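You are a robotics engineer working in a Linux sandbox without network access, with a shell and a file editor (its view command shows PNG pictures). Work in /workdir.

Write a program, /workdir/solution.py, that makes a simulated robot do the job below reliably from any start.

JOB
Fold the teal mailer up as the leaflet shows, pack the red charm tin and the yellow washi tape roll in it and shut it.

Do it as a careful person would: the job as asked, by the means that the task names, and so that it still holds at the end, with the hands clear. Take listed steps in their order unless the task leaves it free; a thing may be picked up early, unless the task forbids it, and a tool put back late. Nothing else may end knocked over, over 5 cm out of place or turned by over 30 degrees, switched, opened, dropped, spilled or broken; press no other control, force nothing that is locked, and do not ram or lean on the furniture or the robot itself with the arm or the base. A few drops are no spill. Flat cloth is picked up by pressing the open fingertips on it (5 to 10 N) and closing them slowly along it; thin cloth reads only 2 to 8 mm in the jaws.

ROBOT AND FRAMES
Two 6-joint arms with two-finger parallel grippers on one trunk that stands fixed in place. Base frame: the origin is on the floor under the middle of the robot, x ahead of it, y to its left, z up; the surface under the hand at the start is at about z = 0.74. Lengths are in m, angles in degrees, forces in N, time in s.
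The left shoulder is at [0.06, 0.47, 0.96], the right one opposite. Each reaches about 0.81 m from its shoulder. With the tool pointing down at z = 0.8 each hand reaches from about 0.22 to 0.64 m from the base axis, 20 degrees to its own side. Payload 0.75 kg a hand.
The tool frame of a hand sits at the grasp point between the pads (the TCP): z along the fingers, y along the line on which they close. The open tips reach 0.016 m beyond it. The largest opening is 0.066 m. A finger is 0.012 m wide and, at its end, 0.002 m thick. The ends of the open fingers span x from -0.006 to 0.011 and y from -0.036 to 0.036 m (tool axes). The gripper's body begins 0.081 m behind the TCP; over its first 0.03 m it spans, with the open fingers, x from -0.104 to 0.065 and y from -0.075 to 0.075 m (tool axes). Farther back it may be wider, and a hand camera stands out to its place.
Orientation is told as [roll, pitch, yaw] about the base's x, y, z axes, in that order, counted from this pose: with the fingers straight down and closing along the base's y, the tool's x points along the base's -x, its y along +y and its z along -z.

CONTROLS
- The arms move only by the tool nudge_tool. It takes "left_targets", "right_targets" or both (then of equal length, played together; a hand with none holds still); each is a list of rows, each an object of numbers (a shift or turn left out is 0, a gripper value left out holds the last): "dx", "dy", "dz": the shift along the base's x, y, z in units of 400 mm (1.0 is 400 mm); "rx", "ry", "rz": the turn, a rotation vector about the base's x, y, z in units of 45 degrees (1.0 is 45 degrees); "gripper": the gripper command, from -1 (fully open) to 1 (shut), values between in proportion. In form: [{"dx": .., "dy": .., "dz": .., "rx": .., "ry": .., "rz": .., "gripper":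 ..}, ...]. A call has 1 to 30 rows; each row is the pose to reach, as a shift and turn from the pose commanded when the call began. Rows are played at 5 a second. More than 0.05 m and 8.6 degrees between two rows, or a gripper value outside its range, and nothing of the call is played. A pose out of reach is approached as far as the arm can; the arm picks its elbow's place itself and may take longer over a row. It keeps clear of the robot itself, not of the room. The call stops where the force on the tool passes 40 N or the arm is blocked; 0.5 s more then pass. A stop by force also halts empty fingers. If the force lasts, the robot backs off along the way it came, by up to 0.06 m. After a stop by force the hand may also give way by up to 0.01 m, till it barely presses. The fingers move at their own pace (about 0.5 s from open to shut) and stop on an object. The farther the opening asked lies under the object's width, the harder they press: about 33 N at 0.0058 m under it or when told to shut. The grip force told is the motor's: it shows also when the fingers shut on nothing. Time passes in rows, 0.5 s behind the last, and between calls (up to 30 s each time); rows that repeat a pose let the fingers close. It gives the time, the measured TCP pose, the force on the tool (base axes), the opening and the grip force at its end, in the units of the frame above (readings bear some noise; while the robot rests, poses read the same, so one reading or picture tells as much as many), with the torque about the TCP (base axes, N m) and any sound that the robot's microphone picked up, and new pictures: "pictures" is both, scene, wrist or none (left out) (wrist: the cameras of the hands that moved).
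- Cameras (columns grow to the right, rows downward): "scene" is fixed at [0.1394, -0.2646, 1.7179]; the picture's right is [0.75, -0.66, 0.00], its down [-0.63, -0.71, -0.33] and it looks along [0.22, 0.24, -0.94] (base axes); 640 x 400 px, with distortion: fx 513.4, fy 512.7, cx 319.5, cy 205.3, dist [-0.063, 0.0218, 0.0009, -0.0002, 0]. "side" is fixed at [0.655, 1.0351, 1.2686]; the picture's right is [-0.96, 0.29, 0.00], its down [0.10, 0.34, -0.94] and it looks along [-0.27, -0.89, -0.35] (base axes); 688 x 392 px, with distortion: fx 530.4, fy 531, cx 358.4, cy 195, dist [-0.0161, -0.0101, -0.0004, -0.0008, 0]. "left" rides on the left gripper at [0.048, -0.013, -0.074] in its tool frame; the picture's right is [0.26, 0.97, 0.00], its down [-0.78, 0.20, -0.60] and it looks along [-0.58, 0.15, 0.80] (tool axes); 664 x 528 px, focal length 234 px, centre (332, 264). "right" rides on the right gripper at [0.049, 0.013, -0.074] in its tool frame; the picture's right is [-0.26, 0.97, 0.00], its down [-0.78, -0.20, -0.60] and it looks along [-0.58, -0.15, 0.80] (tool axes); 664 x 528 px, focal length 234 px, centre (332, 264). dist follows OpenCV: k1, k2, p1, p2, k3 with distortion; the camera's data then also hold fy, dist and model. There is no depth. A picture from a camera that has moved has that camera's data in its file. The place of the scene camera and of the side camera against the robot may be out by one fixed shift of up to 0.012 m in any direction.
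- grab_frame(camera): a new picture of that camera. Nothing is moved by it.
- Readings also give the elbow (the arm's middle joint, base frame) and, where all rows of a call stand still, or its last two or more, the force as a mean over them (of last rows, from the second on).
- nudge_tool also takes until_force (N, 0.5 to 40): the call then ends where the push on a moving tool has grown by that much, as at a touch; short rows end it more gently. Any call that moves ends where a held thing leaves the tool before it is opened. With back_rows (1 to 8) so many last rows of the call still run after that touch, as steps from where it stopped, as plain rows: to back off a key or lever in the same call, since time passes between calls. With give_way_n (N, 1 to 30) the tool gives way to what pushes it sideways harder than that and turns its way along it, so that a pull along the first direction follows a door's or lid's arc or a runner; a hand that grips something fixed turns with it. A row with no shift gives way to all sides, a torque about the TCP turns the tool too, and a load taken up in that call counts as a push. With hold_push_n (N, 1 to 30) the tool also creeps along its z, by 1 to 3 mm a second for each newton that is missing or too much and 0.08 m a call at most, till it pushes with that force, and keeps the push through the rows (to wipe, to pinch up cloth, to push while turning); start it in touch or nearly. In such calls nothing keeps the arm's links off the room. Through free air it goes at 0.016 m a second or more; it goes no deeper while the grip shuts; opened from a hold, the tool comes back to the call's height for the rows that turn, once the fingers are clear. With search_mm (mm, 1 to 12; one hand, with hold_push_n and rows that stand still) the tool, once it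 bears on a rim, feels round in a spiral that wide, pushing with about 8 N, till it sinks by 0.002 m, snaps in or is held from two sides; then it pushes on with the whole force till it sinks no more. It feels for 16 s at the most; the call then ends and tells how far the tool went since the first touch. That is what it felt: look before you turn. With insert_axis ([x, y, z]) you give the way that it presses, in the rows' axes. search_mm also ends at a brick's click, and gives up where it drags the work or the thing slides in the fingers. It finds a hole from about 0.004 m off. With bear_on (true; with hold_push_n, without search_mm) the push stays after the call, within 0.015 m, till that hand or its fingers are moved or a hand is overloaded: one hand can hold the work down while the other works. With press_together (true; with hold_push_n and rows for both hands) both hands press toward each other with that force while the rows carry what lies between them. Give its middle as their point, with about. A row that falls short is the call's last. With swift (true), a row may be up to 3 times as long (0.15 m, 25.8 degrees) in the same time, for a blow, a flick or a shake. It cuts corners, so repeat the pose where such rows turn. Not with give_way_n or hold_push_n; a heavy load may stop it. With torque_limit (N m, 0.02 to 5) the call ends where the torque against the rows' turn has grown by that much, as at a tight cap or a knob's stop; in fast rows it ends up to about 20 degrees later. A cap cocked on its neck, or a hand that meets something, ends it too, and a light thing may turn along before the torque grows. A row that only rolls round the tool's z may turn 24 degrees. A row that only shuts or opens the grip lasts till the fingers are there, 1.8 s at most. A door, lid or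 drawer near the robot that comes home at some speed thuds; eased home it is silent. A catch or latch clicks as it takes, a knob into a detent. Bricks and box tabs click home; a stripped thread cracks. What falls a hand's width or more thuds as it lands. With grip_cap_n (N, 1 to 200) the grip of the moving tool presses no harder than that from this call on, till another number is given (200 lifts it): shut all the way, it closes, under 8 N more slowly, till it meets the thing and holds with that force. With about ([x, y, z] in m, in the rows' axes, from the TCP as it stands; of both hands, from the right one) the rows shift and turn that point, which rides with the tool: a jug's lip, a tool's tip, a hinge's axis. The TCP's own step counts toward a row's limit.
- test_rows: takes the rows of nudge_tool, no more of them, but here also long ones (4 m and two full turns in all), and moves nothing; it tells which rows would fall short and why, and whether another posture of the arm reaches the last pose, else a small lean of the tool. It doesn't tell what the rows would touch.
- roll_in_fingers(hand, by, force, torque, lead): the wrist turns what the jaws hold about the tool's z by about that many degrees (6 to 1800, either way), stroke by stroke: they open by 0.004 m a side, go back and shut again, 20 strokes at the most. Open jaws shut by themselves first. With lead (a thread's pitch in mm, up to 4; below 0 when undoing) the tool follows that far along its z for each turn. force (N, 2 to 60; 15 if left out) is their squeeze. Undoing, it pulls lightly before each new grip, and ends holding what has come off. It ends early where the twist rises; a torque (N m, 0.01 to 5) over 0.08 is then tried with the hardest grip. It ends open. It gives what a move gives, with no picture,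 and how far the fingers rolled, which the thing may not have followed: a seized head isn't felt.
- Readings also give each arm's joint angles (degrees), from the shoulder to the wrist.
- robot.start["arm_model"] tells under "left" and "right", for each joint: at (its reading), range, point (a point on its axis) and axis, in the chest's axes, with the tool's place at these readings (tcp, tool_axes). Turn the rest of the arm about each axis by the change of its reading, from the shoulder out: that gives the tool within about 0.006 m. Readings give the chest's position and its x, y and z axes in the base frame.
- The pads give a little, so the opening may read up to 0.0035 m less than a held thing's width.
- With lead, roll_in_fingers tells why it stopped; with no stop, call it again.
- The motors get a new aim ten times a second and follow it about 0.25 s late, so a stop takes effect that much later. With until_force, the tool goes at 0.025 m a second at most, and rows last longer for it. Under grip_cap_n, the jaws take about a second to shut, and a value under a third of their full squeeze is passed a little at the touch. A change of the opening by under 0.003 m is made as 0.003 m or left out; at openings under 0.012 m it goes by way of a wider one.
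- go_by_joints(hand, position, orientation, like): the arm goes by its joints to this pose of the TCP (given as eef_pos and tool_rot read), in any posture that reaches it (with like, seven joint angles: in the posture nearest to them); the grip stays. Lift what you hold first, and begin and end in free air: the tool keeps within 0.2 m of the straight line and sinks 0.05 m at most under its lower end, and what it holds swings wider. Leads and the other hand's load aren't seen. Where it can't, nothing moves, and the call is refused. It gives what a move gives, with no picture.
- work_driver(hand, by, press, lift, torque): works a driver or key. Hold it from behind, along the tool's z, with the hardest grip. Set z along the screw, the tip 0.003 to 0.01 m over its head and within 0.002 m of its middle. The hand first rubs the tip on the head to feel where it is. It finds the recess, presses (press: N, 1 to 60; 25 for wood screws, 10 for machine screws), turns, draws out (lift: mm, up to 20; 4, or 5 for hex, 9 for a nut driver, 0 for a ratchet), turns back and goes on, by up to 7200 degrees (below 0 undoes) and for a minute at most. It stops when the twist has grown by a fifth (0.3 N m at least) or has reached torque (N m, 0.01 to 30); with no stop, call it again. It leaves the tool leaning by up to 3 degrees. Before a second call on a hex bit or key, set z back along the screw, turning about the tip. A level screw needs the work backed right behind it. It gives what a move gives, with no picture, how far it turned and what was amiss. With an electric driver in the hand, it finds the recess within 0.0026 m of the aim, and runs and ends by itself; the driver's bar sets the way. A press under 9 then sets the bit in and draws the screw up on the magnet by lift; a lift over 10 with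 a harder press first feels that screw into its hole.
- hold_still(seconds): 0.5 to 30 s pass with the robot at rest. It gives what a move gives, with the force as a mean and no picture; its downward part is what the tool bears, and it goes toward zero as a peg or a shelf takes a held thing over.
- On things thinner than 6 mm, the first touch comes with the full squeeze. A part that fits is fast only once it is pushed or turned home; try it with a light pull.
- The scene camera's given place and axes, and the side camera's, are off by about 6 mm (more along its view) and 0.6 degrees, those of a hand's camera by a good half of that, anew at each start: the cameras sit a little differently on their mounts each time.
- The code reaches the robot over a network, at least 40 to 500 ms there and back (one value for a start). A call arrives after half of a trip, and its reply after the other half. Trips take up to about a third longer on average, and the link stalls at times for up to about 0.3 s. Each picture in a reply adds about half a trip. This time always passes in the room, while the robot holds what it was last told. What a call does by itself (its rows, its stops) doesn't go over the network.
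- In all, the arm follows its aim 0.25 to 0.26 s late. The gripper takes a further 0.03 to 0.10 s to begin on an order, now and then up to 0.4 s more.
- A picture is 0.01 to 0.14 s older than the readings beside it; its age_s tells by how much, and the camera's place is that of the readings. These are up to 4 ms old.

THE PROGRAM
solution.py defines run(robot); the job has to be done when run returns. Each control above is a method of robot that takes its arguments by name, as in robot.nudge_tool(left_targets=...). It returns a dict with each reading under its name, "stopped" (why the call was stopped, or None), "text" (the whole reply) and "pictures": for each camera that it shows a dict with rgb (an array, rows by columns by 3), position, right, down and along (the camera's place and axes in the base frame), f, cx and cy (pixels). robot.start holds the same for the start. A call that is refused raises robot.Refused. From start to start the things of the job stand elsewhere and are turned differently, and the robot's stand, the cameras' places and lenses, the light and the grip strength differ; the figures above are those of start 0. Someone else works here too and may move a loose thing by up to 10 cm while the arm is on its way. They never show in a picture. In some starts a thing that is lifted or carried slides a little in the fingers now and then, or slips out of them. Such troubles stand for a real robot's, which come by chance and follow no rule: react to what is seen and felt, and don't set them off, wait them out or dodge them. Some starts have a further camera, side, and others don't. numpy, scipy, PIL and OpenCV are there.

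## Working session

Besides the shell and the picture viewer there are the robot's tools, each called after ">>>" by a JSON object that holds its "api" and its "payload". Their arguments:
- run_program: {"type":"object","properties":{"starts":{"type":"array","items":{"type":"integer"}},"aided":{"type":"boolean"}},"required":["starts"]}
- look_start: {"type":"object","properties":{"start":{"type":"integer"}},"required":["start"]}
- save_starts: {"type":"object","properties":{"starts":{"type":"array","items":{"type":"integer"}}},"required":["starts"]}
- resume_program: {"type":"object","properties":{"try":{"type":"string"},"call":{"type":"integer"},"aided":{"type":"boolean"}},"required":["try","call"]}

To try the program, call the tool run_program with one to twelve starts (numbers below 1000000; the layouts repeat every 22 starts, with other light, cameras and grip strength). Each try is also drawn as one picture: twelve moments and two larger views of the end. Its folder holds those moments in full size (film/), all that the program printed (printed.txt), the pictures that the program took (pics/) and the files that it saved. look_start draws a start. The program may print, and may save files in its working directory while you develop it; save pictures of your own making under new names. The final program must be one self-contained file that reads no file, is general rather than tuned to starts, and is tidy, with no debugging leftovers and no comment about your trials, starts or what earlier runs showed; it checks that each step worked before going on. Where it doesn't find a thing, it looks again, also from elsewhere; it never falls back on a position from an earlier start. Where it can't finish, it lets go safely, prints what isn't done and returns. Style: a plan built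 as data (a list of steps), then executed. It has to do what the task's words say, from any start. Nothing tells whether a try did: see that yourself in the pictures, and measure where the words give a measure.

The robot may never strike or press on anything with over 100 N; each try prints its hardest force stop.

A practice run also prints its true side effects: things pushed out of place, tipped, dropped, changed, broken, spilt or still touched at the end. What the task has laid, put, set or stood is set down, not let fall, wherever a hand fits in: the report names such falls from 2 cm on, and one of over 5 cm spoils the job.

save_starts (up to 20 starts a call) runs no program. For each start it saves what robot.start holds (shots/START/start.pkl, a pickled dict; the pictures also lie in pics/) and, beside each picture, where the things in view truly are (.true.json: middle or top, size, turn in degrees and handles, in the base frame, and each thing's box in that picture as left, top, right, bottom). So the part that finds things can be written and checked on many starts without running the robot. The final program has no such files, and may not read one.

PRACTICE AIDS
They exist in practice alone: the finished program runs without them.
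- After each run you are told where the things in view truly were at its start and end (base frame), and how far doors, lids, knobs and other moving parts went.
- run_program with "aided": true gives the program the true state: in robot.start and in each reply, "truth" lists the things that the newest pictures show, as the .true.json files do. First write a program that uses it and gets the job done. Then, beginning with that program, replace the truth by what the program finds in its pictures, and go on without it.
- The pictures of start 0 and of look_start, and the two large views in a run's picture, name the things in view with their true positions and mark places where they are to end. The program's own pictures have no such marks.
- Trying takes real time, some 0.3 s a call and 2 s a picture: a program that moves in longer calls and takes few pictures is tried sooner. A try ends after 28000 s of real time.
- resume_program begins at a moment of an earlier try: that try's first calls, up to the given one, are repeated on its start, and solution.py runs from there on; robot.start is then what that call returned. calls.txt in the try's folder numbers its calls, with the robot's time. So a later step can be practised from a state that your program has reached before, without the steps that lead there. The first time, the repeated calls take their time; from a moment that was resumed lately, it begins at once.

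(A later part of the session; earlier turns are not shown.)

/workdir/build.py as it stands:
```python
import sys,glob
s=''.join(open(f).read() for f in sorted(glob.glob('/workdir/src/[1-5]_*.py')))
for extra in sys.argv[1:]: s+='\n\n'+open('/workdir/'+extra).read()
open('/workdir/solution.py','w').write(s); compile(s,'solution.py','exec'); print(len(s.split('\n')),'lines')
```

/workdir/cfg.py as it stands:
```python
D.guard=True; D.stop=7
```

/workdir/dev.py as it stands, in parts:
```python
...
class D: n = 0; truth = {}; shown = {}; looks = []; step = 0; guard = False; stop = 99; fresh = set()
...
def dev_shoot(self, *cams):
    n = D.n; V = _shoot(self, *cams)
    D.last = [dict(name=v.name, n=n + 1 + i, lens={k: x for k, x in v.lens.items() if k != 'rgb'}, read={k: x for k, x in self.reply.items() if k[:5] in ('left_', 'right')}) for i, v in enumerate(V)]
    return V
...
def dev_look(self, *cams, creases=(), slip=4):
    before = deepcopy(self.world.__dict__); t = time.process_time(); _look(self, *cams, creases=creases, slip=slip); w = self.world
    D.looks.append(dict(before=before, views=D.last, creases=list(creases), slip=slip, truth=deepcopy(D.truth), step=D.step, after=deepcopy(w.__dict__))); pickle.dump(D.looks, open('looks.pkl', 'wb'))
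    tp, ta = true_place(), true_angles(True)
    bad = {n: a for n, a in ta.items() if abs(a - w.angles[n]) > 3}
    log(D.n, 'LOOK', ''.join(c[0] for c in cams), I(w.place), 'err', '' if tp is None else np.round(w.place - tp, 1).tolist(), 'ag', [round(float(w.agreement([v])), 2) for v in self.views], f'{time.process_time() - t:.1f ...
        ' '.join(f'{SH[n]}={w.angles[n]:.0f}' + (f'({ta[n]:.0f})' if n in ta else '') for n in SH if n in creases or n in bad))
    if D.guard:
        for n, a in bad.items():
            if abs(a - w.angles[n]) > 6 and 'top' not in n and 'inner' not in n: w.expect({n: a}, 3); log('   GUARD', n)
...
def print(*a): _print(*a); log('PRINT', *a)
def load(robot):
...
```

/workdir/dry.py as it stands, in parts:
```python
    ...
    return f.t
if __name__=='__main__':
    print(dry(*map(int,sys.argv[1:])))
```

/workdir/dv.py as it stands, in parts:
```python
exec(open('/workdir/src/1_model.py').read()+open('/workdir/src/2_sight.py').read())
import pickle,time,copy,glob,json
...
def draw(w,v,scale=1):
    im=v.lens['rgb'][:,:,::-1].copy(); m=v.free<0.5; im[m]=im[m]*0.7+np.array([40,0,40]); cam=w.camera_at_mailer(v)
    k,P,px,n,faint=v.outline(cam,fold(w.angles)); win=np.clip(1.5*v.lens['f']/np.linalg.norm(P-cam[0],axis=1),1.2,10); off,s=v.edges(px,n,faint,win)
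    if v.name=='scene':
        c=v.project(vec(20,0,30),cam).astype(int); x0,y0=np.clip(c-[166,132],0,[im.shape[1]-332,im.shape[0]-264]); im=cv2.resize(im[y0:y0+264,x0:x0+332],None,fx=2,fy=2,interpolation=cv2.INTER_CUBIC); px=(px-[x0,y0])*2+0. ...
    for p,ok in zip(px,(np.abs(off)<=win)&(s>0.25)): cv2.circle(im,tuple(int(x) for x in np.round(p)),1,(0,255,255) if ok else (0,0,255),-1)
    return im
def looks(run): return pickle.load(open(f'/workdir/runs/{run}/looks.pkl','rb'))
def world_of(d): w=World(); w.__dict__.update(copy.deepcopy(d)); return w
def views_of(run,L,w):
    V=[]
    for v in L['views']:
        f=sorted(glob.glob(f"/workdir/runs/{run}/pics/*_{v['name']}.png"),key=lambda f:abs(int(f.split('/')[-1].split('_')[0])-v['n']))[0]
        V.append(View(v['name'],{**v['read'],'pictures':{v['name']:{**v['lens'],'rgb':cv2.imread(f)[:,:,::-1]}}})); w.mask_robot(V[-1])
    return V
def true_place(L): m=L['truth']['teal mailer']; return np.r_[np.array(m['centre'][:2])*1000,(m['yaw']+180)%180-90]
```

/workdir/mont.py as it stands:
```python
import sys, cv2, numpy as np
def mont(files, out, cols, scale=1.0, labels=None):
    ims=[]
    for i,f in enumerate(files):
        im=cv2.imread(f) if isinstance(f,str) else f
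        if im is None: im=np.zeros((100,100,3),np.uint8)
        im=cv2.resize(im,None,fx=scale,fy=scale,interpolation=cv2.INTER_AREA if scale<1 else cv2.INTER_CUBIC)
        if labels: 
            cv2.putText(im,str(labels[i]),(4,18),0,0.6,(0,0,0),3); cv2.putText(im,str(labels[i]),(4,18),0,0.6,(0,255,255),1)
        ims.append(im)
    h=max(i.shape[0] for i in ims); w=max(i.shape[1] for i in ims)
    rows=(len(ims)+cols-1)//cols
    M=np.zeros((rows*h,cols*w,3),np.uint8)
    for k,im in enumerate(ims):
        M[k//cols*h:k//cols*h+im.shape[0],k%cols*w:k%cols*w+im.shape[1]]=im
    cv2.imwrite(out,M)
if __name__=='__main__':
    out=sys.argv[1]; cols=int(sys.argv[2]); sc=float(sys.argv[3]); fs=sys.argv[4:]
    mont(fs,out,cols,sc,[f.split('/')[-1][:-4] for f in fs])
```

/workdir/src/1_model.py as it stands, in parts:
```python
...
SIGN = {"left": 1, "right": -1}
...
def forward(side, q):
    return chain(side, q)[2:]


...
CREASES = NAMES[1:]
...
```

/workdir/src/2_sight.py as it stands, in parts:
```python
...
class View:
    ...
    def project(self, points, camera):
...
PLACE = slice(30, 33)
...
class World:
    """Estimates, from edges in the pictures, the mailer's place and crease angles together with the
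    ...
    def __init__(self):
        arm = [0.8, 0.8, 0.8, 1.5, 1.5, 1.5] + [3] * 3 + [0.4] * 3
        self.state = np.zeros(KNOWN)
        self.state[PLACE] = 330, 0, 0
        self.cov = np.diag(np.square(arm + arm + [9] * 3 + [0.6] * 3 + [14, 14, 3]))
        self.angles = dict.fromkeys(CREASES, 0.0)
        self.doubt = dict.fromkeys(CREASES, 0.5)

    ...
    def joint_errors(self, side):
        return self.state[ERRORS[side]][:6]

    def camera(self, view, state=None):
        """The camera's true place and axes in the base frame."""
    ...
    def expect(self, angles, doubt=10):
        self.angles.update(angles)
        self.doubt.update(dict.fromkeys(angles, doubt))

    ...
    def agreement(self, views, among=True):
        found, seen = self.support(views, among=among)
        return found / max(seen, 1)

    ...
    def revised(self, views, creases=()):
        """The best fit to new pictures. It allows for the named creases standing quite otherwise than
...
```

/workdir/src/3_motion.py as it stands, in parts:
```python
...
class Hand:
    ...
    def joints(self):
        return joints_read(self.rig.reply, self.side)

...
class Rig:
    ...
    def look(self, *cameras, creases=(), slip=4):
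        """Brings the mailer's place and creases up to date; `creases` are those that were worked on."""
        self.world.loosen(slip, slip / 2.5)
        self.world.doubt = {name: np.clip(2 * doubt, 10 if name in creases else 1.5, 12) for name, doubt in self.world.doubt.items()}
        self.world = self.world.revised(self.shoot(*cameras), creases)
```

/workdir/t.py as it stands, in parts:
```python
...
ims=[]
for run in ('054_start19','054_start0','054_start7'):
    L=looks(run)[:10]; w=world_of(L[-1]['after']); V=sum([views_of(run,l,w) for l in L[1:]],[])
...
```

```bash
cd /workdir && ls runs/054_start7/pics | head -50; cat runs/054_start7/log.txt | grep LOOK; head -c 700 runs/054_start7/pics/$(ls runs/054_start7/pics | grep json | sed -n 6p); head -20 runs/054_start7/calls.txt | cut -c1-150
```

```text
000_left.json
000_left.png
000_right.json
000_right.png
000_scene.json
000_scene.png
000_side.json
000_side.png
003_scene.json
003_scene.png
004_left.json
004_left.png
005_right.json
005_right.png
009_scene.json
009_scene.png
010_left.json
010_left.png
011_right.json
011_right.png
013_left.json
013_left.png
016_left.json
016_left.png
018_left.json
018_left.png
021_left.json
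021_left.png
024_right.json
024_right.png
027_right.json
027_right.png
029_right.json
029_right.png
032_right.json
032_right.png
034_scene.json
034_scene.png
035_left.json
035_left.png
036_right.json
036_right.png
038_left.json
038_left.png
041_left.json
041_left.png
043_left.json
043_left.png
046_left.json
046_left.png
10 LOOK slr 349,130,13 err [7.4, 3.6, -0.7] ag [0.86, 0.66, 0.74] 0.7s 
12 LOOK l 350,127,14 err [8.3, 1.2, -0.5] ag [0.81] 0.2s 
14 LOOK l 350,127,14 err [8.0, 1.3, -0.4] ag [0.75] 0.2s 
16 LOOK l 351,127,14 err [8.7, 0.8, -0.5] ag [0.85] 0.2s 
18 LOOK l 351,127,13 err [8.9, 1.0, -0.5] ag [0.84] 0.2s 
21 LOOK r 350,127,13 err [8.3, 0.6, -0.6] ag [0.8] 0.2s 
23 LOOK r 350,126,13 err [8.0, 0.3, -0.6] ag [0.81] 0.2s oR=-4(-0) iR=4(0)
25 LOOK r 350,126,13 err [8.1, 0.2, -0.6] ag [0.75] 0.2s oR=-3(-0)
27 LOOK r 350,126,13 err [8.3, 0.1, -0.6] ag [0.69] 0.2s eLF=-3(-0) oL=-4(-0) oR=-3(-0) iR=4(0)
31 LOOK slr 350,126,13 err [8.2, 0.0, -0.8] ag [0.85, 0.87, 0.75] 0.6s 
33 LOOK l 350,126,13 err [8.3, -0.2, -0.6] ag [0.79] 0.4s 
35 LOOK l 350,126,13 err [8.2, -0.2, -0.6] ag [0.83] 0.3s iR=4(0)
37 LOOK l 350,126,13 err [8.4, -0.3, -0.7] ag [0.85] 0.2s iR=4(0)
39 LOOK l 351,126,13 err [8.5, -0.2, -0.7] ag [0.89] 0.2s 
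42 LOOK r 350,126,13 err [8.4, -0.2, -0.7] ag [0.83] 0.2s 
44 LOOK r 350,126,13 err [8.3, -0.3, -0.7] ag [0.81] 0.2s oR=-4(-0) iR=5(0)
46 LOOK r 350,126,13 err [8.3, -0.4, -0.7] ag [0.83] 0.2s iR=4(0)
48 LOOK r 350,126,13 err [8.4, -0.4, -0.7] ag [0.71] 0.2s eLF=-3(-0) oL=-4(-0) oR=-3(-0) iR=5(0)
52 LOOK slr 350,125,13 err [8.3, -0.5, -0.8] ag [0.85, 0.89, 0.75] 0.7s iR=4(0)
54 LOOK l 350,125,13 err [8.4, -0.8, -0.7] ag [0.85] 0.3s 
56 LOOK l 350,125,13 err [8.4, -0.7, -0.7] ag [0.84] 0.2s iR=5(0)
58 LOOK l 350,125,13 err [8.5, -0.8, -0.7] ag [0.86] 0.2s iR=4(0)
60 LOOK l 351,125,13 err [8.5, -0.6, -0.7] ag [0.84] 0.2s tR=-3(0)
63 LOOK r 350,125,13 err [8.5, -0.7, -0.7] ag [0.85] 0.2s iR=4(0)
65 LOOK r 350,125,13 err [8.4, -0.8, -0.7] ag [0.81] 0.2s oR=-3(-0) iR=6(0)
67 LOOK r 350,125,13 err [8.4, -0.8, -0.7] ag [0.81] 0.2s iR=6(0)
69 LOOK r 350,125,13 err [8.5, -0.8, -0.7] ag [0.71] 0.2s eLF=-4(-0) oL=-4(-0) iL=4(0) iR=6(0)
73 LOOK slr 351,125,13 err [8.5, -0.7, -0.8] ag [0.85, 0.89, 0.74] 0.5s iR=5(0)
75 LOOK l 351,125,13 err [8.5, -0.9, -0.7] ag [0.86] 0.2s 
77 LOOK l 351,125,13 err [8.5, -0.9, -0.7] ag [0.85] 0.2s iR=6(0)
79 LOOK l 351,125,13 err [8.5, -0.9, -0.8] ag [0.88] 0.2s iR=5(0)
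81 LOOK l 351,125,13 err [8.6, -0.8, -0.8] ag [0.86] 0.2s tR=-4(0) iR=4(0)
84 LOOK r 350,125,13 err [8.5, -0.8, -0.8] ag [0.85] 0.2s tR=-3(0) iR=5(0)
86 LOOK r 350,125,13 err [8.5, -0.9, -0.8] ag [0.79] 0.1s tR=-3(0) iR=7(0)
88 LOOK r 350,125,13 err [8.5, -0.9, -0.8] ag [0.86] 0.1s tL=-3(0) tR=-4(0) iR=6(0)
90 LOOK r 351,125,13 err [8.5, -1.0, -0.8] ag [0.71] 0.2s eLF=-4(-0) oL=-3(-0) iL=4(0) tR=-4(0) iR=7(0)
94 LOOK slr 351,125,13 err [8.5, -1.1, -0.8] ag [0.85, 0.88, 0.73] 0.6s tR=-4(0) iR=6(0)
{"position": [0.3074, 0.3578, 1.015], "right": [0.9674, 0.2435, -0.0689], "down": [0.2055, -0.5975, 0.7751], "along": [0.1475, -0.764, -0.6282], "f": 234.4, "cx": 332.0, "cy": 264.0, "age_s": 0.02}1 2.2 s go_by_joints
2 5.0 s go_by_joints
3 5.3 s grab_frame
4 5.9 s grab_frame
5 6.5 s grab_frame
6 9.3 s go_by_joints
7 10.8 s go_by_joints
8 11.1 s grab_frame
9 11.7 s grab_frame
10 12.2 s grab_frame
11 15.1 s go_by_joints
12 15.5 s grab_frame
13 19.0 s go_by_joints
14 19.4 s grab_frame
15 23.4 s go_by_joints
16 23.7 s grab_frame
17 26.1 s go_by_joints
18 26.5 s grab_frame
19 28.6 s go_by_joints
20 30.5 s go_by_joints
```

```bash
cd /workdir && python3 - <<'E'
s=open('dv.py').read()
a=s.index('def looks(run)'); b=s.index('def world_of')
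s=s[:a]+'''def looks(run):
    f=open(f'/workdir/runs/{run}/looks.pkl','rb'); out=[]
    while True:
        try: x=pickle.load(f)
        except EOFError: return out
        out+=x if isinstance(x,list) else [x]
'''+s[b:]
a=s.index("        f=sorted(glob"); b=s.index("        V.append")
s=s[:a]+'''        if 'png' in v: im=cv2.imdecode(v['png'],1)
        else:
            grabs=[int(l.split()[0]) for l in open(f'/workdir/runs/{run}/calls.txt') if 'grab_frame' in l]
            im=cv2.imread([f for f in sorted(glob.glob(f"/workdir/runs/{run}/pics/*.png")) if '/000_' not in f][grabs.index(v['n'])])[:,:,::-1]
'''+s[b:].replace("cv2.imread(f)[:,:,::-1]","im")
open('dv.py','w').write(s)
s=open('dev.py').read()
s=s.replace("D.last = [dict(name=v.name,","D.last = [dict(name=v.name, png=cv2.imencode('.png', v.lens['rgb'])[1],")
s=s.replace("D.looks.append(dict(before=before, views=D.last, creases=list(creases), slip=slip, truth=deepcopy(D.truth), step=D.step, after=deepcopy(w.__dict__))); pickle.dump(D.looks, open('looks.pkl', 'wb'))",
"pickle.dump(dict(before=before, views=D.last, creases=list(creases), slip=slip, truth=D.truth, fresh=D.fresh, step=D.step, after=w.__dict__, n=D.n), open('looks.pkl', 'ab'))")
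open('dev.py','w').write(s)
E
cat > e38.py <<'E'
exec(open('dv.py').read())
import sys
def replay(run,arm,flat,n=10,cam=3,rotc=0.4):
    Ls=looks(run)[:n]; w=World()
    a=list(arm)+[cam]*3+[rotc]*3
    w.cov=np.diag(np.square(a+a+[9]*3+[0.6]*3+[14,14,3])); w.state[PLACE]=Ls[0]['after']['state'][PLACE]
    Vs=[]
    for L in Ls:
        if not flat: w.doubt={k:np.clip(2*d,1.5,12) for k,d in w.doubt.items()}
        else: w.expect(dict.fromkeys(CREASES,0.),flat)
        V=views_of(run,L,w); w=w.revised(V); Vs+=V
    ag=[w.agreement([v]) for v in Vs]
    print(run,arm[0],arm[3],flat,'err',w.place-true_place(L),'L',w.state[:12],'R',w.state[12:24],'ag %.3f min %.2f'%(np.mean(ag),min(ag)))
    return w,Vs
if __name__=='__main__':
  for run in ('054_start7','054_start0','054_start19'):
    for arm,flat in (([.8]*3+[1.5]*3,0),([.8]*3+[1.5]*3,0.3),([.8]*3+[2.5]*3,0.3),([1.5]*3+[2.5]*3,0.3)):
        replay(run,arm,flat)
E
OMP_NUM_THREADS=1 python3 e38.py
```

```text
054_start7 0.8 1.5 0 err [ 7.3  1.9 -0.8] L [ 2.   0.2 -0.  -4.6 -3.   1.2  0.8  1.6  3.1 -0.1 -0.1 -0.1] R [-0.2  0.4 -1.   0.6  0.2 -2.4 -1.4 -1.3  1.9  0.1 -0.5 -0.2] ag 0.737 min 0.48
054_start7 0.8 1.5 0.3 err [ 8.4 -0.1 -0.8] L [ 2.1  0.1 -0.2 -4.8 -3.   1.5  0.3  1.2  4.6 -0.2 -0.1 -0.1] R [-0.4  0.2 -0.7  0.5  0.1 -2.4 -1.3 -1.9  1.9 -0.1 -0.6 -0.2] ag 0.766 min 0.51
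054_start7 0.8 2.5 0.3 err [ 8.  -0.7 -0.8] L [ 2.2 -0.  -0.1 -4.9 -3.   1.8  0.1  1.2  5.2 -0.2 -0.1 -0.1] R [-0.5  0.2 -0.8  0.6  0.1 -2.8 -1.2 -2.1  2.4 -0.  -0.6 -0. ] ag 0.782 min 0.53
054_start7 1.5 2.5 0.3 err [ 7.9 -0.7 -0.7] L [ 2.2 -0.  -0.1 -4.9 -3.   1.9  0.1  1.2  5.3 -0.2 -0.1 -0.1] R [-0.5  0.5 -1.   0.5  0.2 -2.8 -1.2 -1.9  1.7  0.  -0.6 -0.1] ag 0.793 min 0.62
054_start0 0.8 1.5 0 err [-1.5  4.2 -0.2] L [ 0.5  0.1 -0.2 -3.2  2.3  1.2 -3.7  0.8  3.4 -0.  -0.  -0.1] R [ 0.   0.3  0.1  0.8 -0.8 -0.1 -4.7 -2.9  4.   0.3 -0.5  0. ] ag 0.754 min 0.29
054_start0 0.8 1.5 0.3 err [-2.2  4.  -0.2] L [ 0.5 -0.1 -0.1 -3.2  2.3  1.2 -3.6  1.   3.8  0.  -0.  -0.1] R [-0.  -0.2  0.5  0.8 -0.7 -0.1 -5.3 -3.7  4.8  0.3 -0.4  0. ] ag 0.777 min 0.60
054_start0 0.8 2.5 0.3 err [-2.2  3.7 -0.2] L [ 0.6  0.  -0.2 -3.3  2.3  1.4 -3.6  1.   3.7 -0.  -0.1 -0. ] R [-0.1 -0.3  0.6  0.8 -0.8 -0.2 -5.2 -3.7  4.9  0.3 -0.5  0. ] ag 0.776 min 0.61
054_start0 1.5 2.5 0.3 err [-2.7  2.9 -0.3] L [ 0.7  0.1 -0.3 -3.3  2.3  1.5 -3.6  1.   3.7 -0.  -0.1 -0. ] R [-0.1 -0.5  0.8  0.9 -0.9 -0.3 -5.2 -3.9  5.2  0.3 -0.5  0. ] ag 0.780 min 0.62
054_start19 0.8 1.5 0 err [-2.1 -0.1  0.6] L [-0.7 -0.3  0.   1.1  1.4  1.7  1.8  2.7  0.7  0.1 -0.2 -0.2] R [ 0.3 -0.3  0.5 -0.2 -0.9 -0.6  2.2  0.2 -1.9 -0.  -0.2 -0. ] ag 0.801 min 0.69
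054_start19 0.8 1.5 0.3 err [-2.9 -0.9  0.6] L [-0.6 -0.4  0.1  1.2  1.4  1.8  1.7  2.6  1.3  0.1 -0.3 -0.2] R [ 0.3 -0.4  0.6 -0.2 -0.9 -0.6  2.5  0.2 -2.   0.  -0.2 -0. ] ag 0.799 min 0.67
054_start19 0.8 2.5 0.3 err [-2.9 -0.9  0.7] L [-0.6 -0.4  0.1  1.2  1.4  1.9  1.8  2.6  1.3  0.1 -0.3 -0.1] R [ 0.3 -0.4  0.6 -0.2 -0.9 -0.7  2.4  0.2 -2.   0.  -0.2 -0. ] ag 0.799 min 0.68
054_start19 1.5 2.5 0.3 err [-3.5 -1.3  0.6] L [-0.5 -0.4  0.1  1.2  1.4  1.9  1.8  2.6  1.4  0.1 -0.3 -0.1] R [ 0.3 -0.6  0.8 -0.1 -1.  -0.7  2.5  0.1 -1.7 -0.  -0.2 -0. ] ag 0.799 min 0.69
```

```bash
cd /workdir && cat mont.py && cat > t.py <<'E'
exec(open('e38.py').read().split("if __name__")[0])
w,Vs=replay('054_start7',[1.2]*3+[2.5]*3,0.3)
print([ (v.name,round(w.agreement([v]),2)) for v in Vs])
ims=[draw(w,Vs[i]) for i in (3,4,6,7,9,10)]
cv2.imwrite('v/a.png',np.vstack([np.hstack(ims[:3]),np.hstack(ims[3:])]))
E
OMP_NUM_THREADS=1 python3 t.py
```

```text
import sys, cv2, numpy as np
def mont(files, out, cols, scale=1.0, labels=None):
    ims=[]
    for i,f in enumerate(files):
        im=cv2.imread(f) if isinstance(f,str) else f
        if im is None: im=np.zeros((100,100,3),np.uint8)
        im=cv2.resize(im,None,fx=scale,fy=scale,interpolation=cv2.INTER_AREA if scale<1 else cv2.INTER_CUBIC)
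        if labels: 
            cv2.putText(im,str(labels[i]),(4,18),0,0.6,(0,0,0),3); cv2.putText(im,str(labels[i]),(4,18),0,0.6,(0,255,255),1)
        ims.append(im)
    h=max(i.shape[0] for i in ims); w=max(i.shape[1] for i in ims)
    rows=(len(ims)+cols-1)//cols
    M=np.zeros((rows*h,cols*w,3),np.uint8)
    for k,im in enumerate(ims):
        M[k//cols*h:k//cols*h+im.shape[0],k%cols*w:k%cols*w+im.shape[1]]=im
    cv2.imwrite(out,M)
if __name__=='__main__':
    out=sys.argv[1]; cols=int(sys.argv[2]); sc=float(sys.argv[3]); fs=sys.argv[4:]
    mont(fs,out,cols,sc,[f.split('/')[-1][:-4] for f in fs])
054_start7 1.2 2.5 0.3 err [ 7.7 -0.9 -0.7] L [ 2.2 -0.  -0.1 -4.9 -3.   1.9  0.1  1.1  5.3 -0.2 -0.1 -0.1] R [-0.5  0.3 -0.8  0.5  0.2 -2.8 -1.2 -2.   2.  -0.  -0.6 -0.1] ag 0.790 min 0.58
[('scene', np.float64(0.85)), ('left', np.float64(0.85)), ('right', np.float64(0.71)), ('left', np.float64(0.58)), ('left', np.float64(0.79)), ('left', np.float64(0.84)), ('left', np.float64(0.87)), ('right', np.float64(0.83)), ('right', np.float64(0.87)), ('right', np.float64(0.78)), ('right', np.float64(0.65)), ('scene', np.float64(0.84)), ('left', np.float64(0.87)), ('right', np.float64(0.75))]
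```

View /workdir/v/a.png

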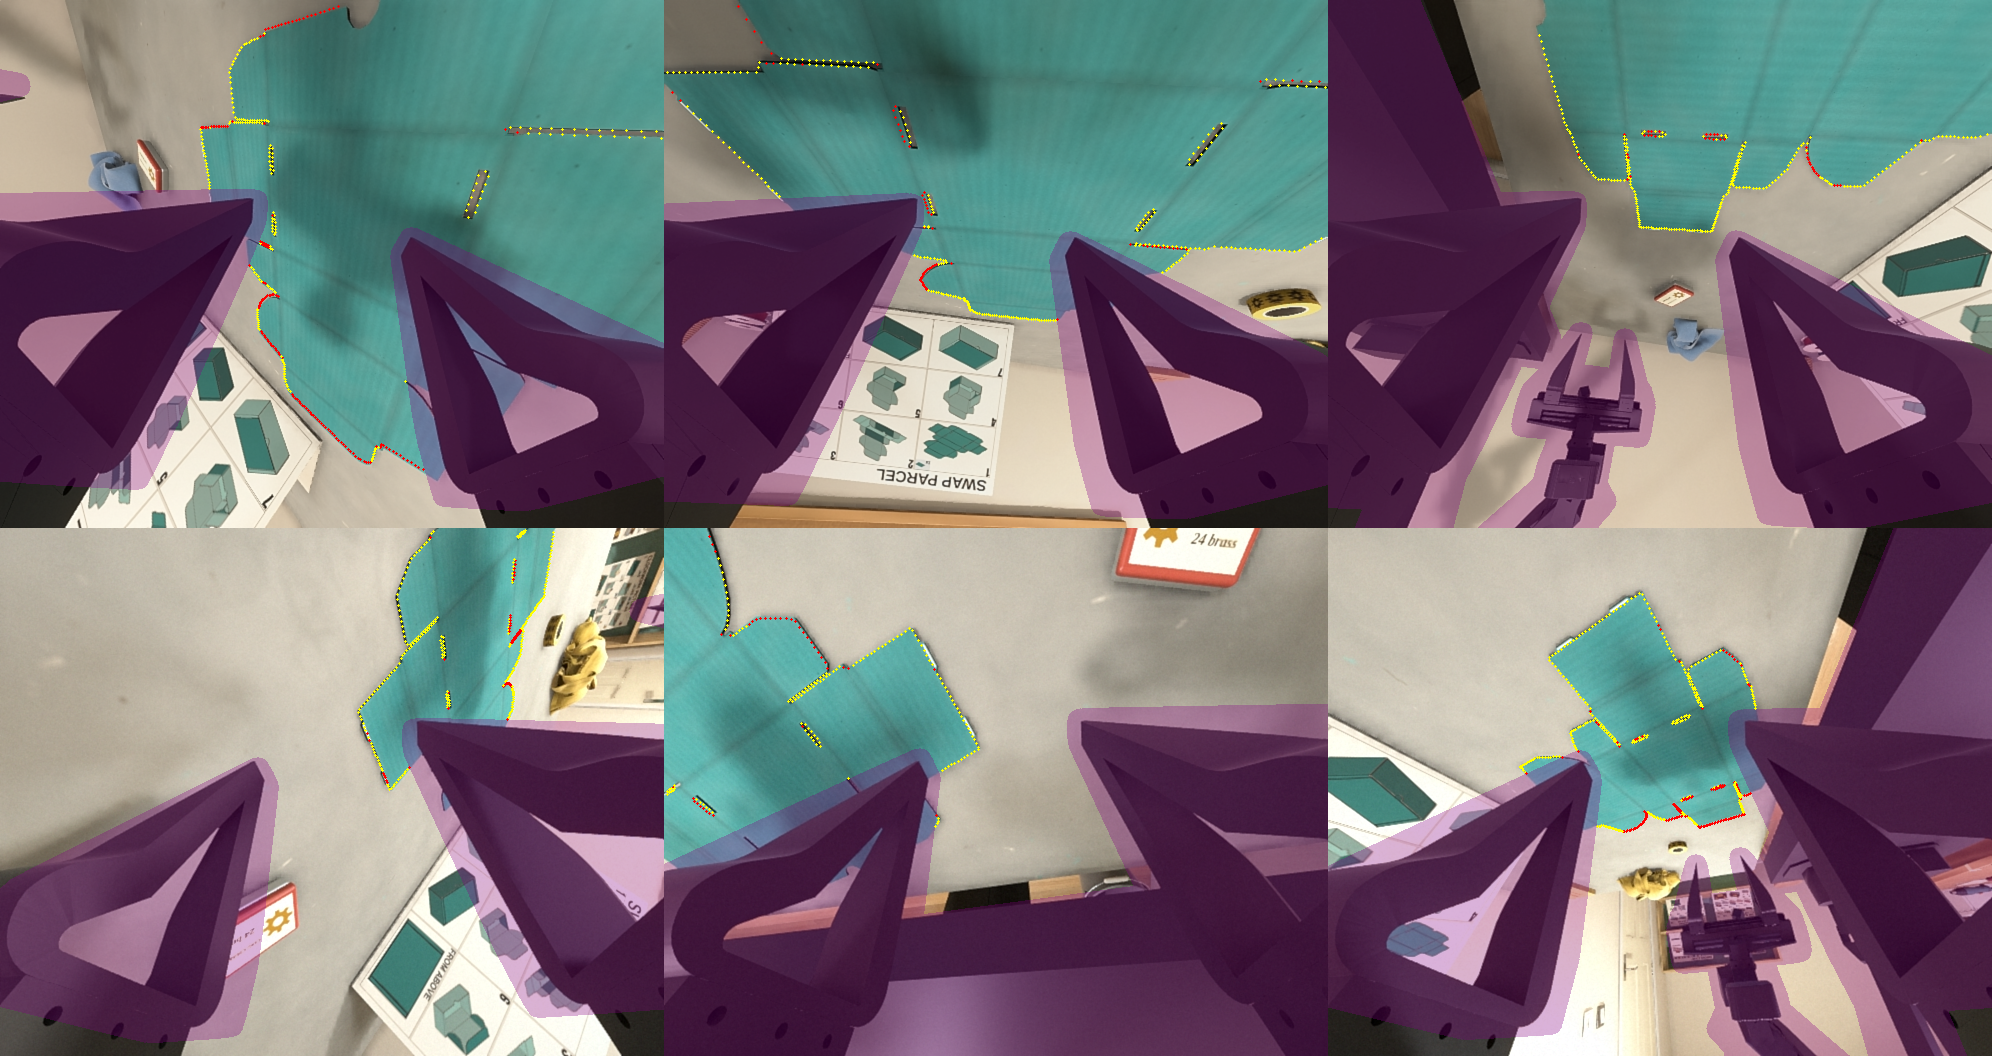

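```bash
cd /workdir; cat > t.py <<'E'
exec(open('e38.py').read().split("if __name__")[0])
ims=[]
for run in ('054_start7','054_start0','054_start19'):
    w,Vs=replay(run,[1.2]*3+[2.5]*3,0.3)
    for side in SIGN:
        V=[v for v in Vs if v.name==side]; v=V[-1]
        bright=np.max([x.rgb.max(2) for x in V],0)
        im=np.clip(np.dstack([bright]*3)*1.5,0,255).astype(np.uint8)
        out=[]
        for s in (1,-1):
            P=np.array([[x,s*(v.widths[side]/2+y),16] for x in (-3,7) for y in (0,2)])
            p,R=forward(side,v.joints[side]); nom=v.project(P@R.T+p,(v.eye,v.axes))
            p,R=forward(side,v.joints[side]+w.joint_errors(side)); est=v.project(P@R.T+p,w.camera(v))
            c=np.round(nom.mean(0)).astype(int)-25
            crop=cv2.resize(im[c[1]:c[1]+50,c[0]:c[0]+50],None,fx=6,fy=6,interpolation=cv2.INTER_CUBIC)
            for a,b in zip(nom,est):
                cv2.circle(crop,tuple(int(x) for x in (a-c+0.5)*6),3,(0,0,255),-1); cv2.circle(crop,tuple(int(x) for x in (b-c+0.5)*6),3,(0,255,0),-1)
            ims.append(crop)
mont(ims,'v/a.png',4)
E
OMP_NUM_THREADS=1 python3 t.py >/dev/null
```

```text
(no output)
```

View /workdir/v/a.png

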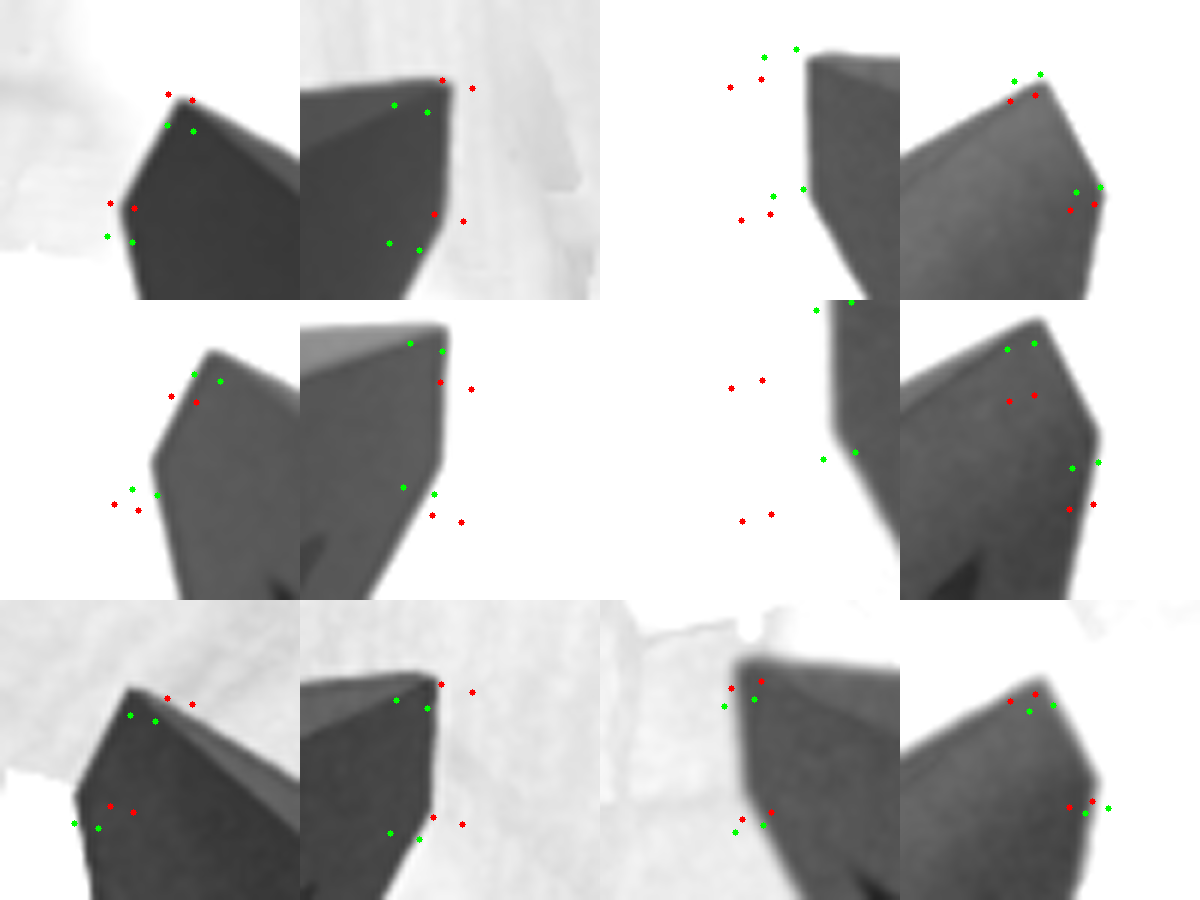

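```bash
cd /workdir && python3 - <<'E'
import re
def sub(f,a,b):
    s=open(f).read(); assert s.count(a)==1,(f,a,s.count(a)); open(f,'w').write(s.replace(a,b))
sub('src/2_sight.py',"arm = [0.8, 0.8, 0.8, 1.5, 1.5, 1.5] + [3] * 3 + [0.4] * 3","arm = [1.2] * 3 + [2.5] * 3 + [3] * 3 + [0.4] * 3")
sub('src/2_sight.py',"self.doubt = dict.fromkeys(CREASES, 0.5)","self.doubt = dict.fromkeys(CREASES, 0.3)")
sub('src/3_motion.py',"{name: np.clip(2 * doubt, 10 if name in creases else 1.5, 12) for name, doubt in self.world.doubt.items()}","{name: min(np.hypot(doubt, 10 if name in creases else slip / 2), 12) for name, doubt in self.world.doubt.items()}")
E
cat > ed.py <<'E'
def sub(f,a,b):
    f={'1':'src/1_model.py','2':'src/2_sight.py','3':'src/3_motion.py','4':'src/4_steps.py','5':'src/5_plan.py'}.get(str(f),f)
    s=open('/workdir/'+f).read(); assert s.count(a)==1,(f,a,s.count(a)); open('/workdir/'+f,'w').write(s.replace(a,b))
E
python3 build.py dev.py cfg.py
```

```text
1473 lines
```

>>> {"api": "run_program", "payload": {"starts": [19,0,7], "aided": true}}

```text
start 19: the program ran to its end; ended at 265 s after 164 calls; force stops 0; side effects: none; picture: runs/055_start19/film.png
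truly, at the start (base frame, m): teal mailer middle [0.351, 0.036, 0.741], turned -95.0 degrees; red charm tin middle [0.399, -0.3, 0.749], turned -104.0 degrees; teal mailer inside top [0.355, 0.035, 0.743], turned -95.0 degrees; yellow washi tape roll middle [0.412, 0.369, 0.748], turned -105.0 degrees; teal mailer left wall top middle [0.363, 0.186, 0.741], turned to 0.0 degrees (shut 90.0, open 0.0); teal mailer left inner wall middle [0.366, 0.218, 0.741], turned to 0.0 degrees (shut 90.0, open 0.0); teal mailer left outer wall middle [0.361, 0.153, 0.741], turned to -0.0 degrees (shut 90.0, open 0.0); teal mailer left back ear middle [0.444, 0.138, 0.741], turned to 0.0 degrees (shut 90.0, open 0.0); teal mailer left front ear middle [0.275, 0.152, 0.741], turned to -0.0 degrees (shut 90.0, open 0.0); teal mailer left lid wing middle [0.53, 0.12, 0.741], turned to 0.0 degrees (shut 90.0, open 0.0); teal mailer back wall middle [0.437, 0.029, 0.741], turned to -0.0 degrees (shut 90.0, open 0.0); teal mailer front wall middle [0.265, 0.043, 0.741], turned to 0.0 degrees (shut 90.0, open 0.0); teal mailer right wall top middle [0.338, -0.115, 0.741], turned to 0.0 degrees (shut 90.0, open 0.0); teal mailer right inner wall middle [0.336, -0.147, 0.741], turned to 0.0 degrees (shut 90.0, open 0.0); teal mailer right outer wall middle [0.341, -0.082, 0.741], turned to -0.0 degrees (shut 90.0, open 0.0); teal mailer right front ear middle [0.257, -0.067, 0.741], turned to -0.0 degrees (shut 90.0, open 0.0)
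truly, at the end (base frame, m): teal mailer middle [0.413, 0.0, 0.741], turned -89.0 degrees; red charm tin middle [0.369, -0.355, 0.749], turned -104.0 degrees; teal mailer inside top [0.417, 0.0, 0.743], turned -89.0 degrees; yellow washi tape roll middle [0.412, 0.369, 0.748], turned -105.0 degrees; teal mailer right inner wall middle [0.416, -0.183, 0.743], turned to 0.9 degrees (shut 90.0, open 0.0); teal mailer left inner wall middle [0.41, 0.183, 0.742], turned to 0.0 degrees (shut 90.0, open 0.0); teal mailer left lid wing middle [0.482, 0.1, 0.855], turned to 0.0 degrees (shut 90.0, open 0.0); teal mailer left wall top middle [0.411, 0.151, 0.742], turned to -0.2 degrees (shut 90.0, open 0.0); teal mailer right wall top middle [0.416, -0.151, 0.742], turned to 0.8 degrees (shut 90.0, open 0.0); teal mailer right front ear middle [0.352, -0.11, 0.769], turned to -11.4 degrees (shut 90.0, open 0.0); teal mailer right lid wing middle [0.485, -0.097, 0.855], turned to 1.1 degrees (shut 90.0, open 0.0); teal mailer left front ear middle [0.346, 0.108, 0.769], turned to -16.9 degrees (shut 90.0, open 0.0); teal mailer left outer wall middle [0.411, 0.118, 0.742], turned to 0.2 degrees (shut 90.0, open 0.0); teal mailer right outer wall middle [0.415, -0.118, 0.742], turned to 0.0 degrees (shut 90.0, open 0.0); teal mailer left back ear middle [0.475, 0.111, 0.769], turned to -7.8 degrees (shut 90.0, open 0.0); teal mailer right back ear middle [0.474, -0.109, 0.77], turned to 2.3 degrees (shut 90.0, open 0.0)
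truly, parts that move: teal mailer left wall top turns from 90 (shut) to 0 (open) degrees: 0 at the start, -0.3 to 0 on the way, -0.2 at the end; teal mailer left inner wall turns from 90 (shut) to 0 (open) degrees: 0 at the start, 0 to 0.4 on the way, 0 at the end; teal mailer left outer wall turns from 90 (shut) to 0 (open) degrees: -0 at the start, -0.1 to 0.4 on the way, 0.2 at the end; teal mailer left back ear turns from 90 (shut) to 0 (open) degrees: 0 at the start, -7.8 to 0 on the way, -7.8 at the end; teal mailer left front ear turns from 90 (shut) to 0 (open) degrees: -0 at the start, -33.9 to 0.3 on the way, -16.9 at the end; teal mailer left lid wing turns from 90 (shut) to 0 (open) degrees: 0 at the start, 0 to 0 on the way, 0 at the end; teal mailer back wall turns from 90 (shut) to 0 (open) degrees: -0 at the start, -0 to 144.9 on the way, 83.3 at the end; teal mailer front wall turns from 90 (shut) to 0 (open) degrees: 0 at the start, 0 to 145.6 on the way, 86.5 at the end
finished

start 0: the program ran to its end; ended at 271 s after 147 calls; force stops 0; side effects: none; picture: runs/055_start0/film.png
truly, at the start (base frame, m): teal mailer middle [0.265, -0.062, 0.741], turned -81.0 degrees; red charm tin middle [0.362, -0.361, 0.749], turned -57.0 degrees; teal mailer inside top [0.269, -0.061, 0.743], turned -81.0 degrees; yellow washi tape roll middle [0.327, 0.247, 0.748], turned -96.0 degrees; teal mailer left back ear middle [0.332, 0.059, 0.741], turned to 0.0 degrees (shut 90.0, open 0.0); teal mailer left lid wing middle [0.42, 0.061, 0.741], turned to 0.0 degrees (shut 90.0, open 0.0); teal mailer left wall top middle [0.243, 0.087, 0.741], turned to 0.0 degrees (shut 90.0, open 0.0); teal mailer left inner wall middle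 [0.238, 0.119, 0.741], turned to 0.0 degrees (shut 90.0, open 0.0); teal mailer left outer wall middle [0.247, 0.055, 0.741], turned to -0.0 degrees (shut 90.0, open 0.0); teal mailer right back ear middle [0.365, -0.158, 0.741], turned to 0.0 degrees (shut 90.0, open 0.0); teal mailer right wall top middle [0.287, -0.211, 0.741], turned to 0.0 degrees (shut 90.0, open 0.0); teal mailer right inner wall middle [0.292, -0.243, 0.741], turned to 0.0 degrees (shut 90.0, open 0.0); teal mailer right outer wall middle [0.282, -0.179, 0.741], turned to -0.0 degrees (shut 90.0, open 0.0); teal mailer back wall middle [0.35, -0.049, 0.741], turned to -0.0 degrees (shut 90.0, open 0.0); teal mailer right lid wing middle [0.449, -0.134, 0.741], turned to 0.0 degrees (shut 90.0, open 0.0); teal mailer lid middle [0.433, -0.037, 0.741], turned to -0.0 degrees (shut 90.0, open 0.0)
truly, at the end (base frame, m): teal mailer middle [0.411, -0.004, 0.741], turned -88.0 degrees; red charm tin middle [0.362, -0.361, 0.749], turned -57.0 degrees; teal mailer inside top [0.415, -0.004, 0.743], turned -88.0 degrees; yellow washi tape roll middle [0.357, 0.329, 0.748], turned -96.0 degrees; teal mailer left inner wall middle [0.404, 0.179, 0.742], turned to -0.0 degrees (shut 90.0, open 0.0); teal mailer right inner wall middle [0.418, -0.187, 0.742], turned to 0.7 degrees (shut 90.0, open 0.0); teal mailer left lid wing middle [0.475, 0.097, 0.856], turned to 0.0 degrees (shut 90.0, open 0.0); teal mailer left wall top middle [0.405, 0.147, 0.742], turned to -0.0 degrees (shut 90.0, open 0.0); teal mailer right wall top middle [0.417, -0.155, 0.742], turned to 0.9 degrees (shut 90.0, open 0.0); teal mailer right front ear middle [0.352, -0.116, 0.769], turned to -14.2 degrees (shut 90.0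, open 0.0); teal mailer right lid wing middle [0.483, -0.1, 0.856], turned to 0.1 degrees (shut 90.0, open 0.0); teal mailer left front ear middle [0.343, 0.102, 0.769], turned to -14.2 degrees (shut 90.0, open 0.0); teal mailer right outer wall middle [0.416, -0.122, 0.742], turned to 0.0 degrees (shut 90.0, open 0.0); teal mailer left outer wall middle [0.406, 0.114, 0.742], turned to 0.0 degrees (shut 90.0, open 0.0); teal mailer left back ear middle [0.47, 0.108, 0.769], turned to -9.2 degrees (shut 90.0, open 0.0); teal mailer right back ear middle [0.474, -0.111, 0.77], turned to 2.0 degrees (shut 90.0, open 0.0)
truly, parts that move: teal mailer left back ear turns from 90 (shut) to 0 (open) degrees: 0 at the start, -9.3 to 0 on the way, -9.2 at the end; teal mailer left lid wing turns from 90 (shut) to 0 (open) degrees: 0 at the start, 0 to 0 on the way, 0 at the end; teal mailer left wall top turns from 90 (shut) to 0 (open) degrees: 0 at the start, 0 to 0 on the way, -0 at the end; teal mailer left inner wall turns from 90 (shut) to 0 (open) degrees: 0 at the start, 0 to 0 on the way, -0 at the end; teal mailer left outer wall turns from 90 (shut) to 0 (open) degrees: -0 at the start, -0 to 0.2 on the way, 0 at the end; teal mailer right back ear turns from 90 (shut) to 0 (open) degrees: 0 at the start, -23.9 to 43.5 on the way, 2 at the end; teal mailer right wall top turns from 90 (shut) to 0 (open) degrees: 0 at the start, 0 to 1 on the way, 0.9 at the end; teal mailer right inner wall turns from 90 (shut) to 0 (open) degrees: 0 at the start, 0 to 0.8 on the way, 0.7 at the end
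finished

start 7: the program ran to its end; ended at 393 s after 194 calls; force stops 0; side effects: none; picture: runs/055_start7/film.png
truly, at the start (base frame, m): teal mailer middle [0.342, 0.126, 0.741], turned -76.0 degrees; red charm tin middle [0.443, -0.246, 0.749], turned -110.0 degrees; teal mailer inside top [0.346, 0.127, 0.743], turned -76.0 degrees; yellow washi tape roll middle [0.406, 0.43, 0.748], turned -112.0 degrees; teal mailer left back ear middle [0.398, 0.252, 0.741], turned to 0.0 degrees (shut 90.0, open 0.0); teal mailer left inner wall middle [0.298, 0.303, 0.741], turned to 0.0 degrees (shut 90.0, open 0.0); teal mailer left wall top middle [0.306, 0.272, 0.741], turned to 0.0 degrees (shut 90.0, open 0.0); teal mailer left outer wall middle [0.314, 0.24, 0.741], turned to -0.0 degrees (shut 90.0, open 0.0); teal mailer left lid wing middle [0.485, 0.262, 0.741], turned to 0.0 degrees (shut 90.0, open 0.0); teal mailer left front ear middle [0.234, 0.212, 0.741], turned to -0.0 degrees (shut 90.0, open 0.0); teal mailer back wall middle [0.426, 0.146, 0.741], turned to -0.0 degrees (shut 90.0, open 0.0); teal mailer right front ear middle [0.286, -0.001, 0.741], turned to -0.0 degrees (shut 90.0, open 0.0); teal mailer lid middle [0.508, 0.166, 0.741], turned to -0.0 degrees (shut 90.0, open 0.0); teal mailer right wall top middle [0.378, -0.021, 0.741], turned to 0.0 degrees (shut 90.0, open 0.0); teal mailer right outer wall middle [0.371, 0.011, 0.741], turned to -0.0 degrees (shut 90.0, open 0.0); teal mailer right inner wall middle [0.386, -0.052, 0.741], turned to 0.0 degrees (shut 90.0, open 0.0)
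truly, at the end (base frame, m): teal mailer middle [0.413, 0.003, 0.741], turned -90.0 degrees; red charm tin middle [0.364, -0.356, 0.749], turned -111.0 degrees; teal mailer inside top [0.417, 0.003, 0.743], turned -90.0 degrees; yellow washi tape roll middle [0.406, 0.43, 0.748], turned -112.0 degrees; teal mailer right inner wall middle [0.413, -0.181, 0.743], turned to 0.9 degrees (shut 90.0, open 0.0); teal mailer left inner wall middle [0.412, 0.186, 0.742], turned to 0.1 degrees (shut 90.0, open 0.0); teal mailer left lid wing middle [0.483, 0.101, 0.855], turned to 0.1 degrees (shut 90.0, open 0.0); teal mailer left wall top middle [0.412, 0.153, 0.742], turned to -0.3 degrees (shut 90.0, open 0.0); teal mailer right wall top middle [0.413, -0.148, 0.742], turned to 0.7 degrees (shut 90.0, open 0.0); teal mailer right lid wing middle [0.483, -0.096, 0.855], turned to 1.3 degrees (shut 90.0, open 0.0); teal mailer left front ear middle [0.348, 0.111, 0.769], turned to -16.3 degrees (shut 90.0, open 0.0); teal mailer right front ear middle [0.349, -0.107, 0.769], turned to -16.3 degrees (shut 90.0, open 0.0); teal mailer left outer wall middle [0.412, 0.121, 0.742], turned to 0.1 degrees (shut 90.0, open 0.0); teal mailer right outer wall middle [0.413, -0.115, 0.742], turned to 0.2 degrees (shut 90.0, open 0.0); teal mailer right back ear middle [0.47, -0.107, 0.77], turned to 6.3 degrees (shut 90.0, open 0.0); teal mailer left back ear middle [0.475, 0.112, 0.769], turned to -7.1 degrees (shut 90.0, open 0.0)
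truly, parts that move: teal mailer left back ear turns from 90 (shut) to 0 (open) degrees: 0 at the start, -7.2 to 0 on the way, -7.1 at the end; teal mailer left inner wall turns from 90 (shut) to 0 (open) degrees: 0 at the start, 0 to 0.5 on the way, 0.1 at the end; teal mailer left wall top turns from 90 (shut) to 0 (open) degrees: 0 at the start, -0.4 to 0 on the way, -0.3 at the end; teal mailer left outer wall turns from 90 (shut) to 0 (open) degrees: -0 at the start, -0.1 to 1.7 on the way, 0.1 at the end; teal mailer left lid wing turns from 90 (shut) to 0 (open) degrees: 0 at the start, 0 to 0.2 on the way, 0.1 at the end; teal mailer left front ear turns from 90 (shut) to 0 (open) degrees: -0 at the start, -34.1 to 1.4 on the way, -16.3 at the end; teal mailer back wall turns from 90 (shut) to 0 (open) degrees: -0 at the start, -0 to 144.4 on the way, 83.1 at the end; teal mailer right front ear turns from 90 (shut) to 0 (open) degrees: -0 at the start, -34.1 to 1.2 on the way, -16.3 at the end
finished
```

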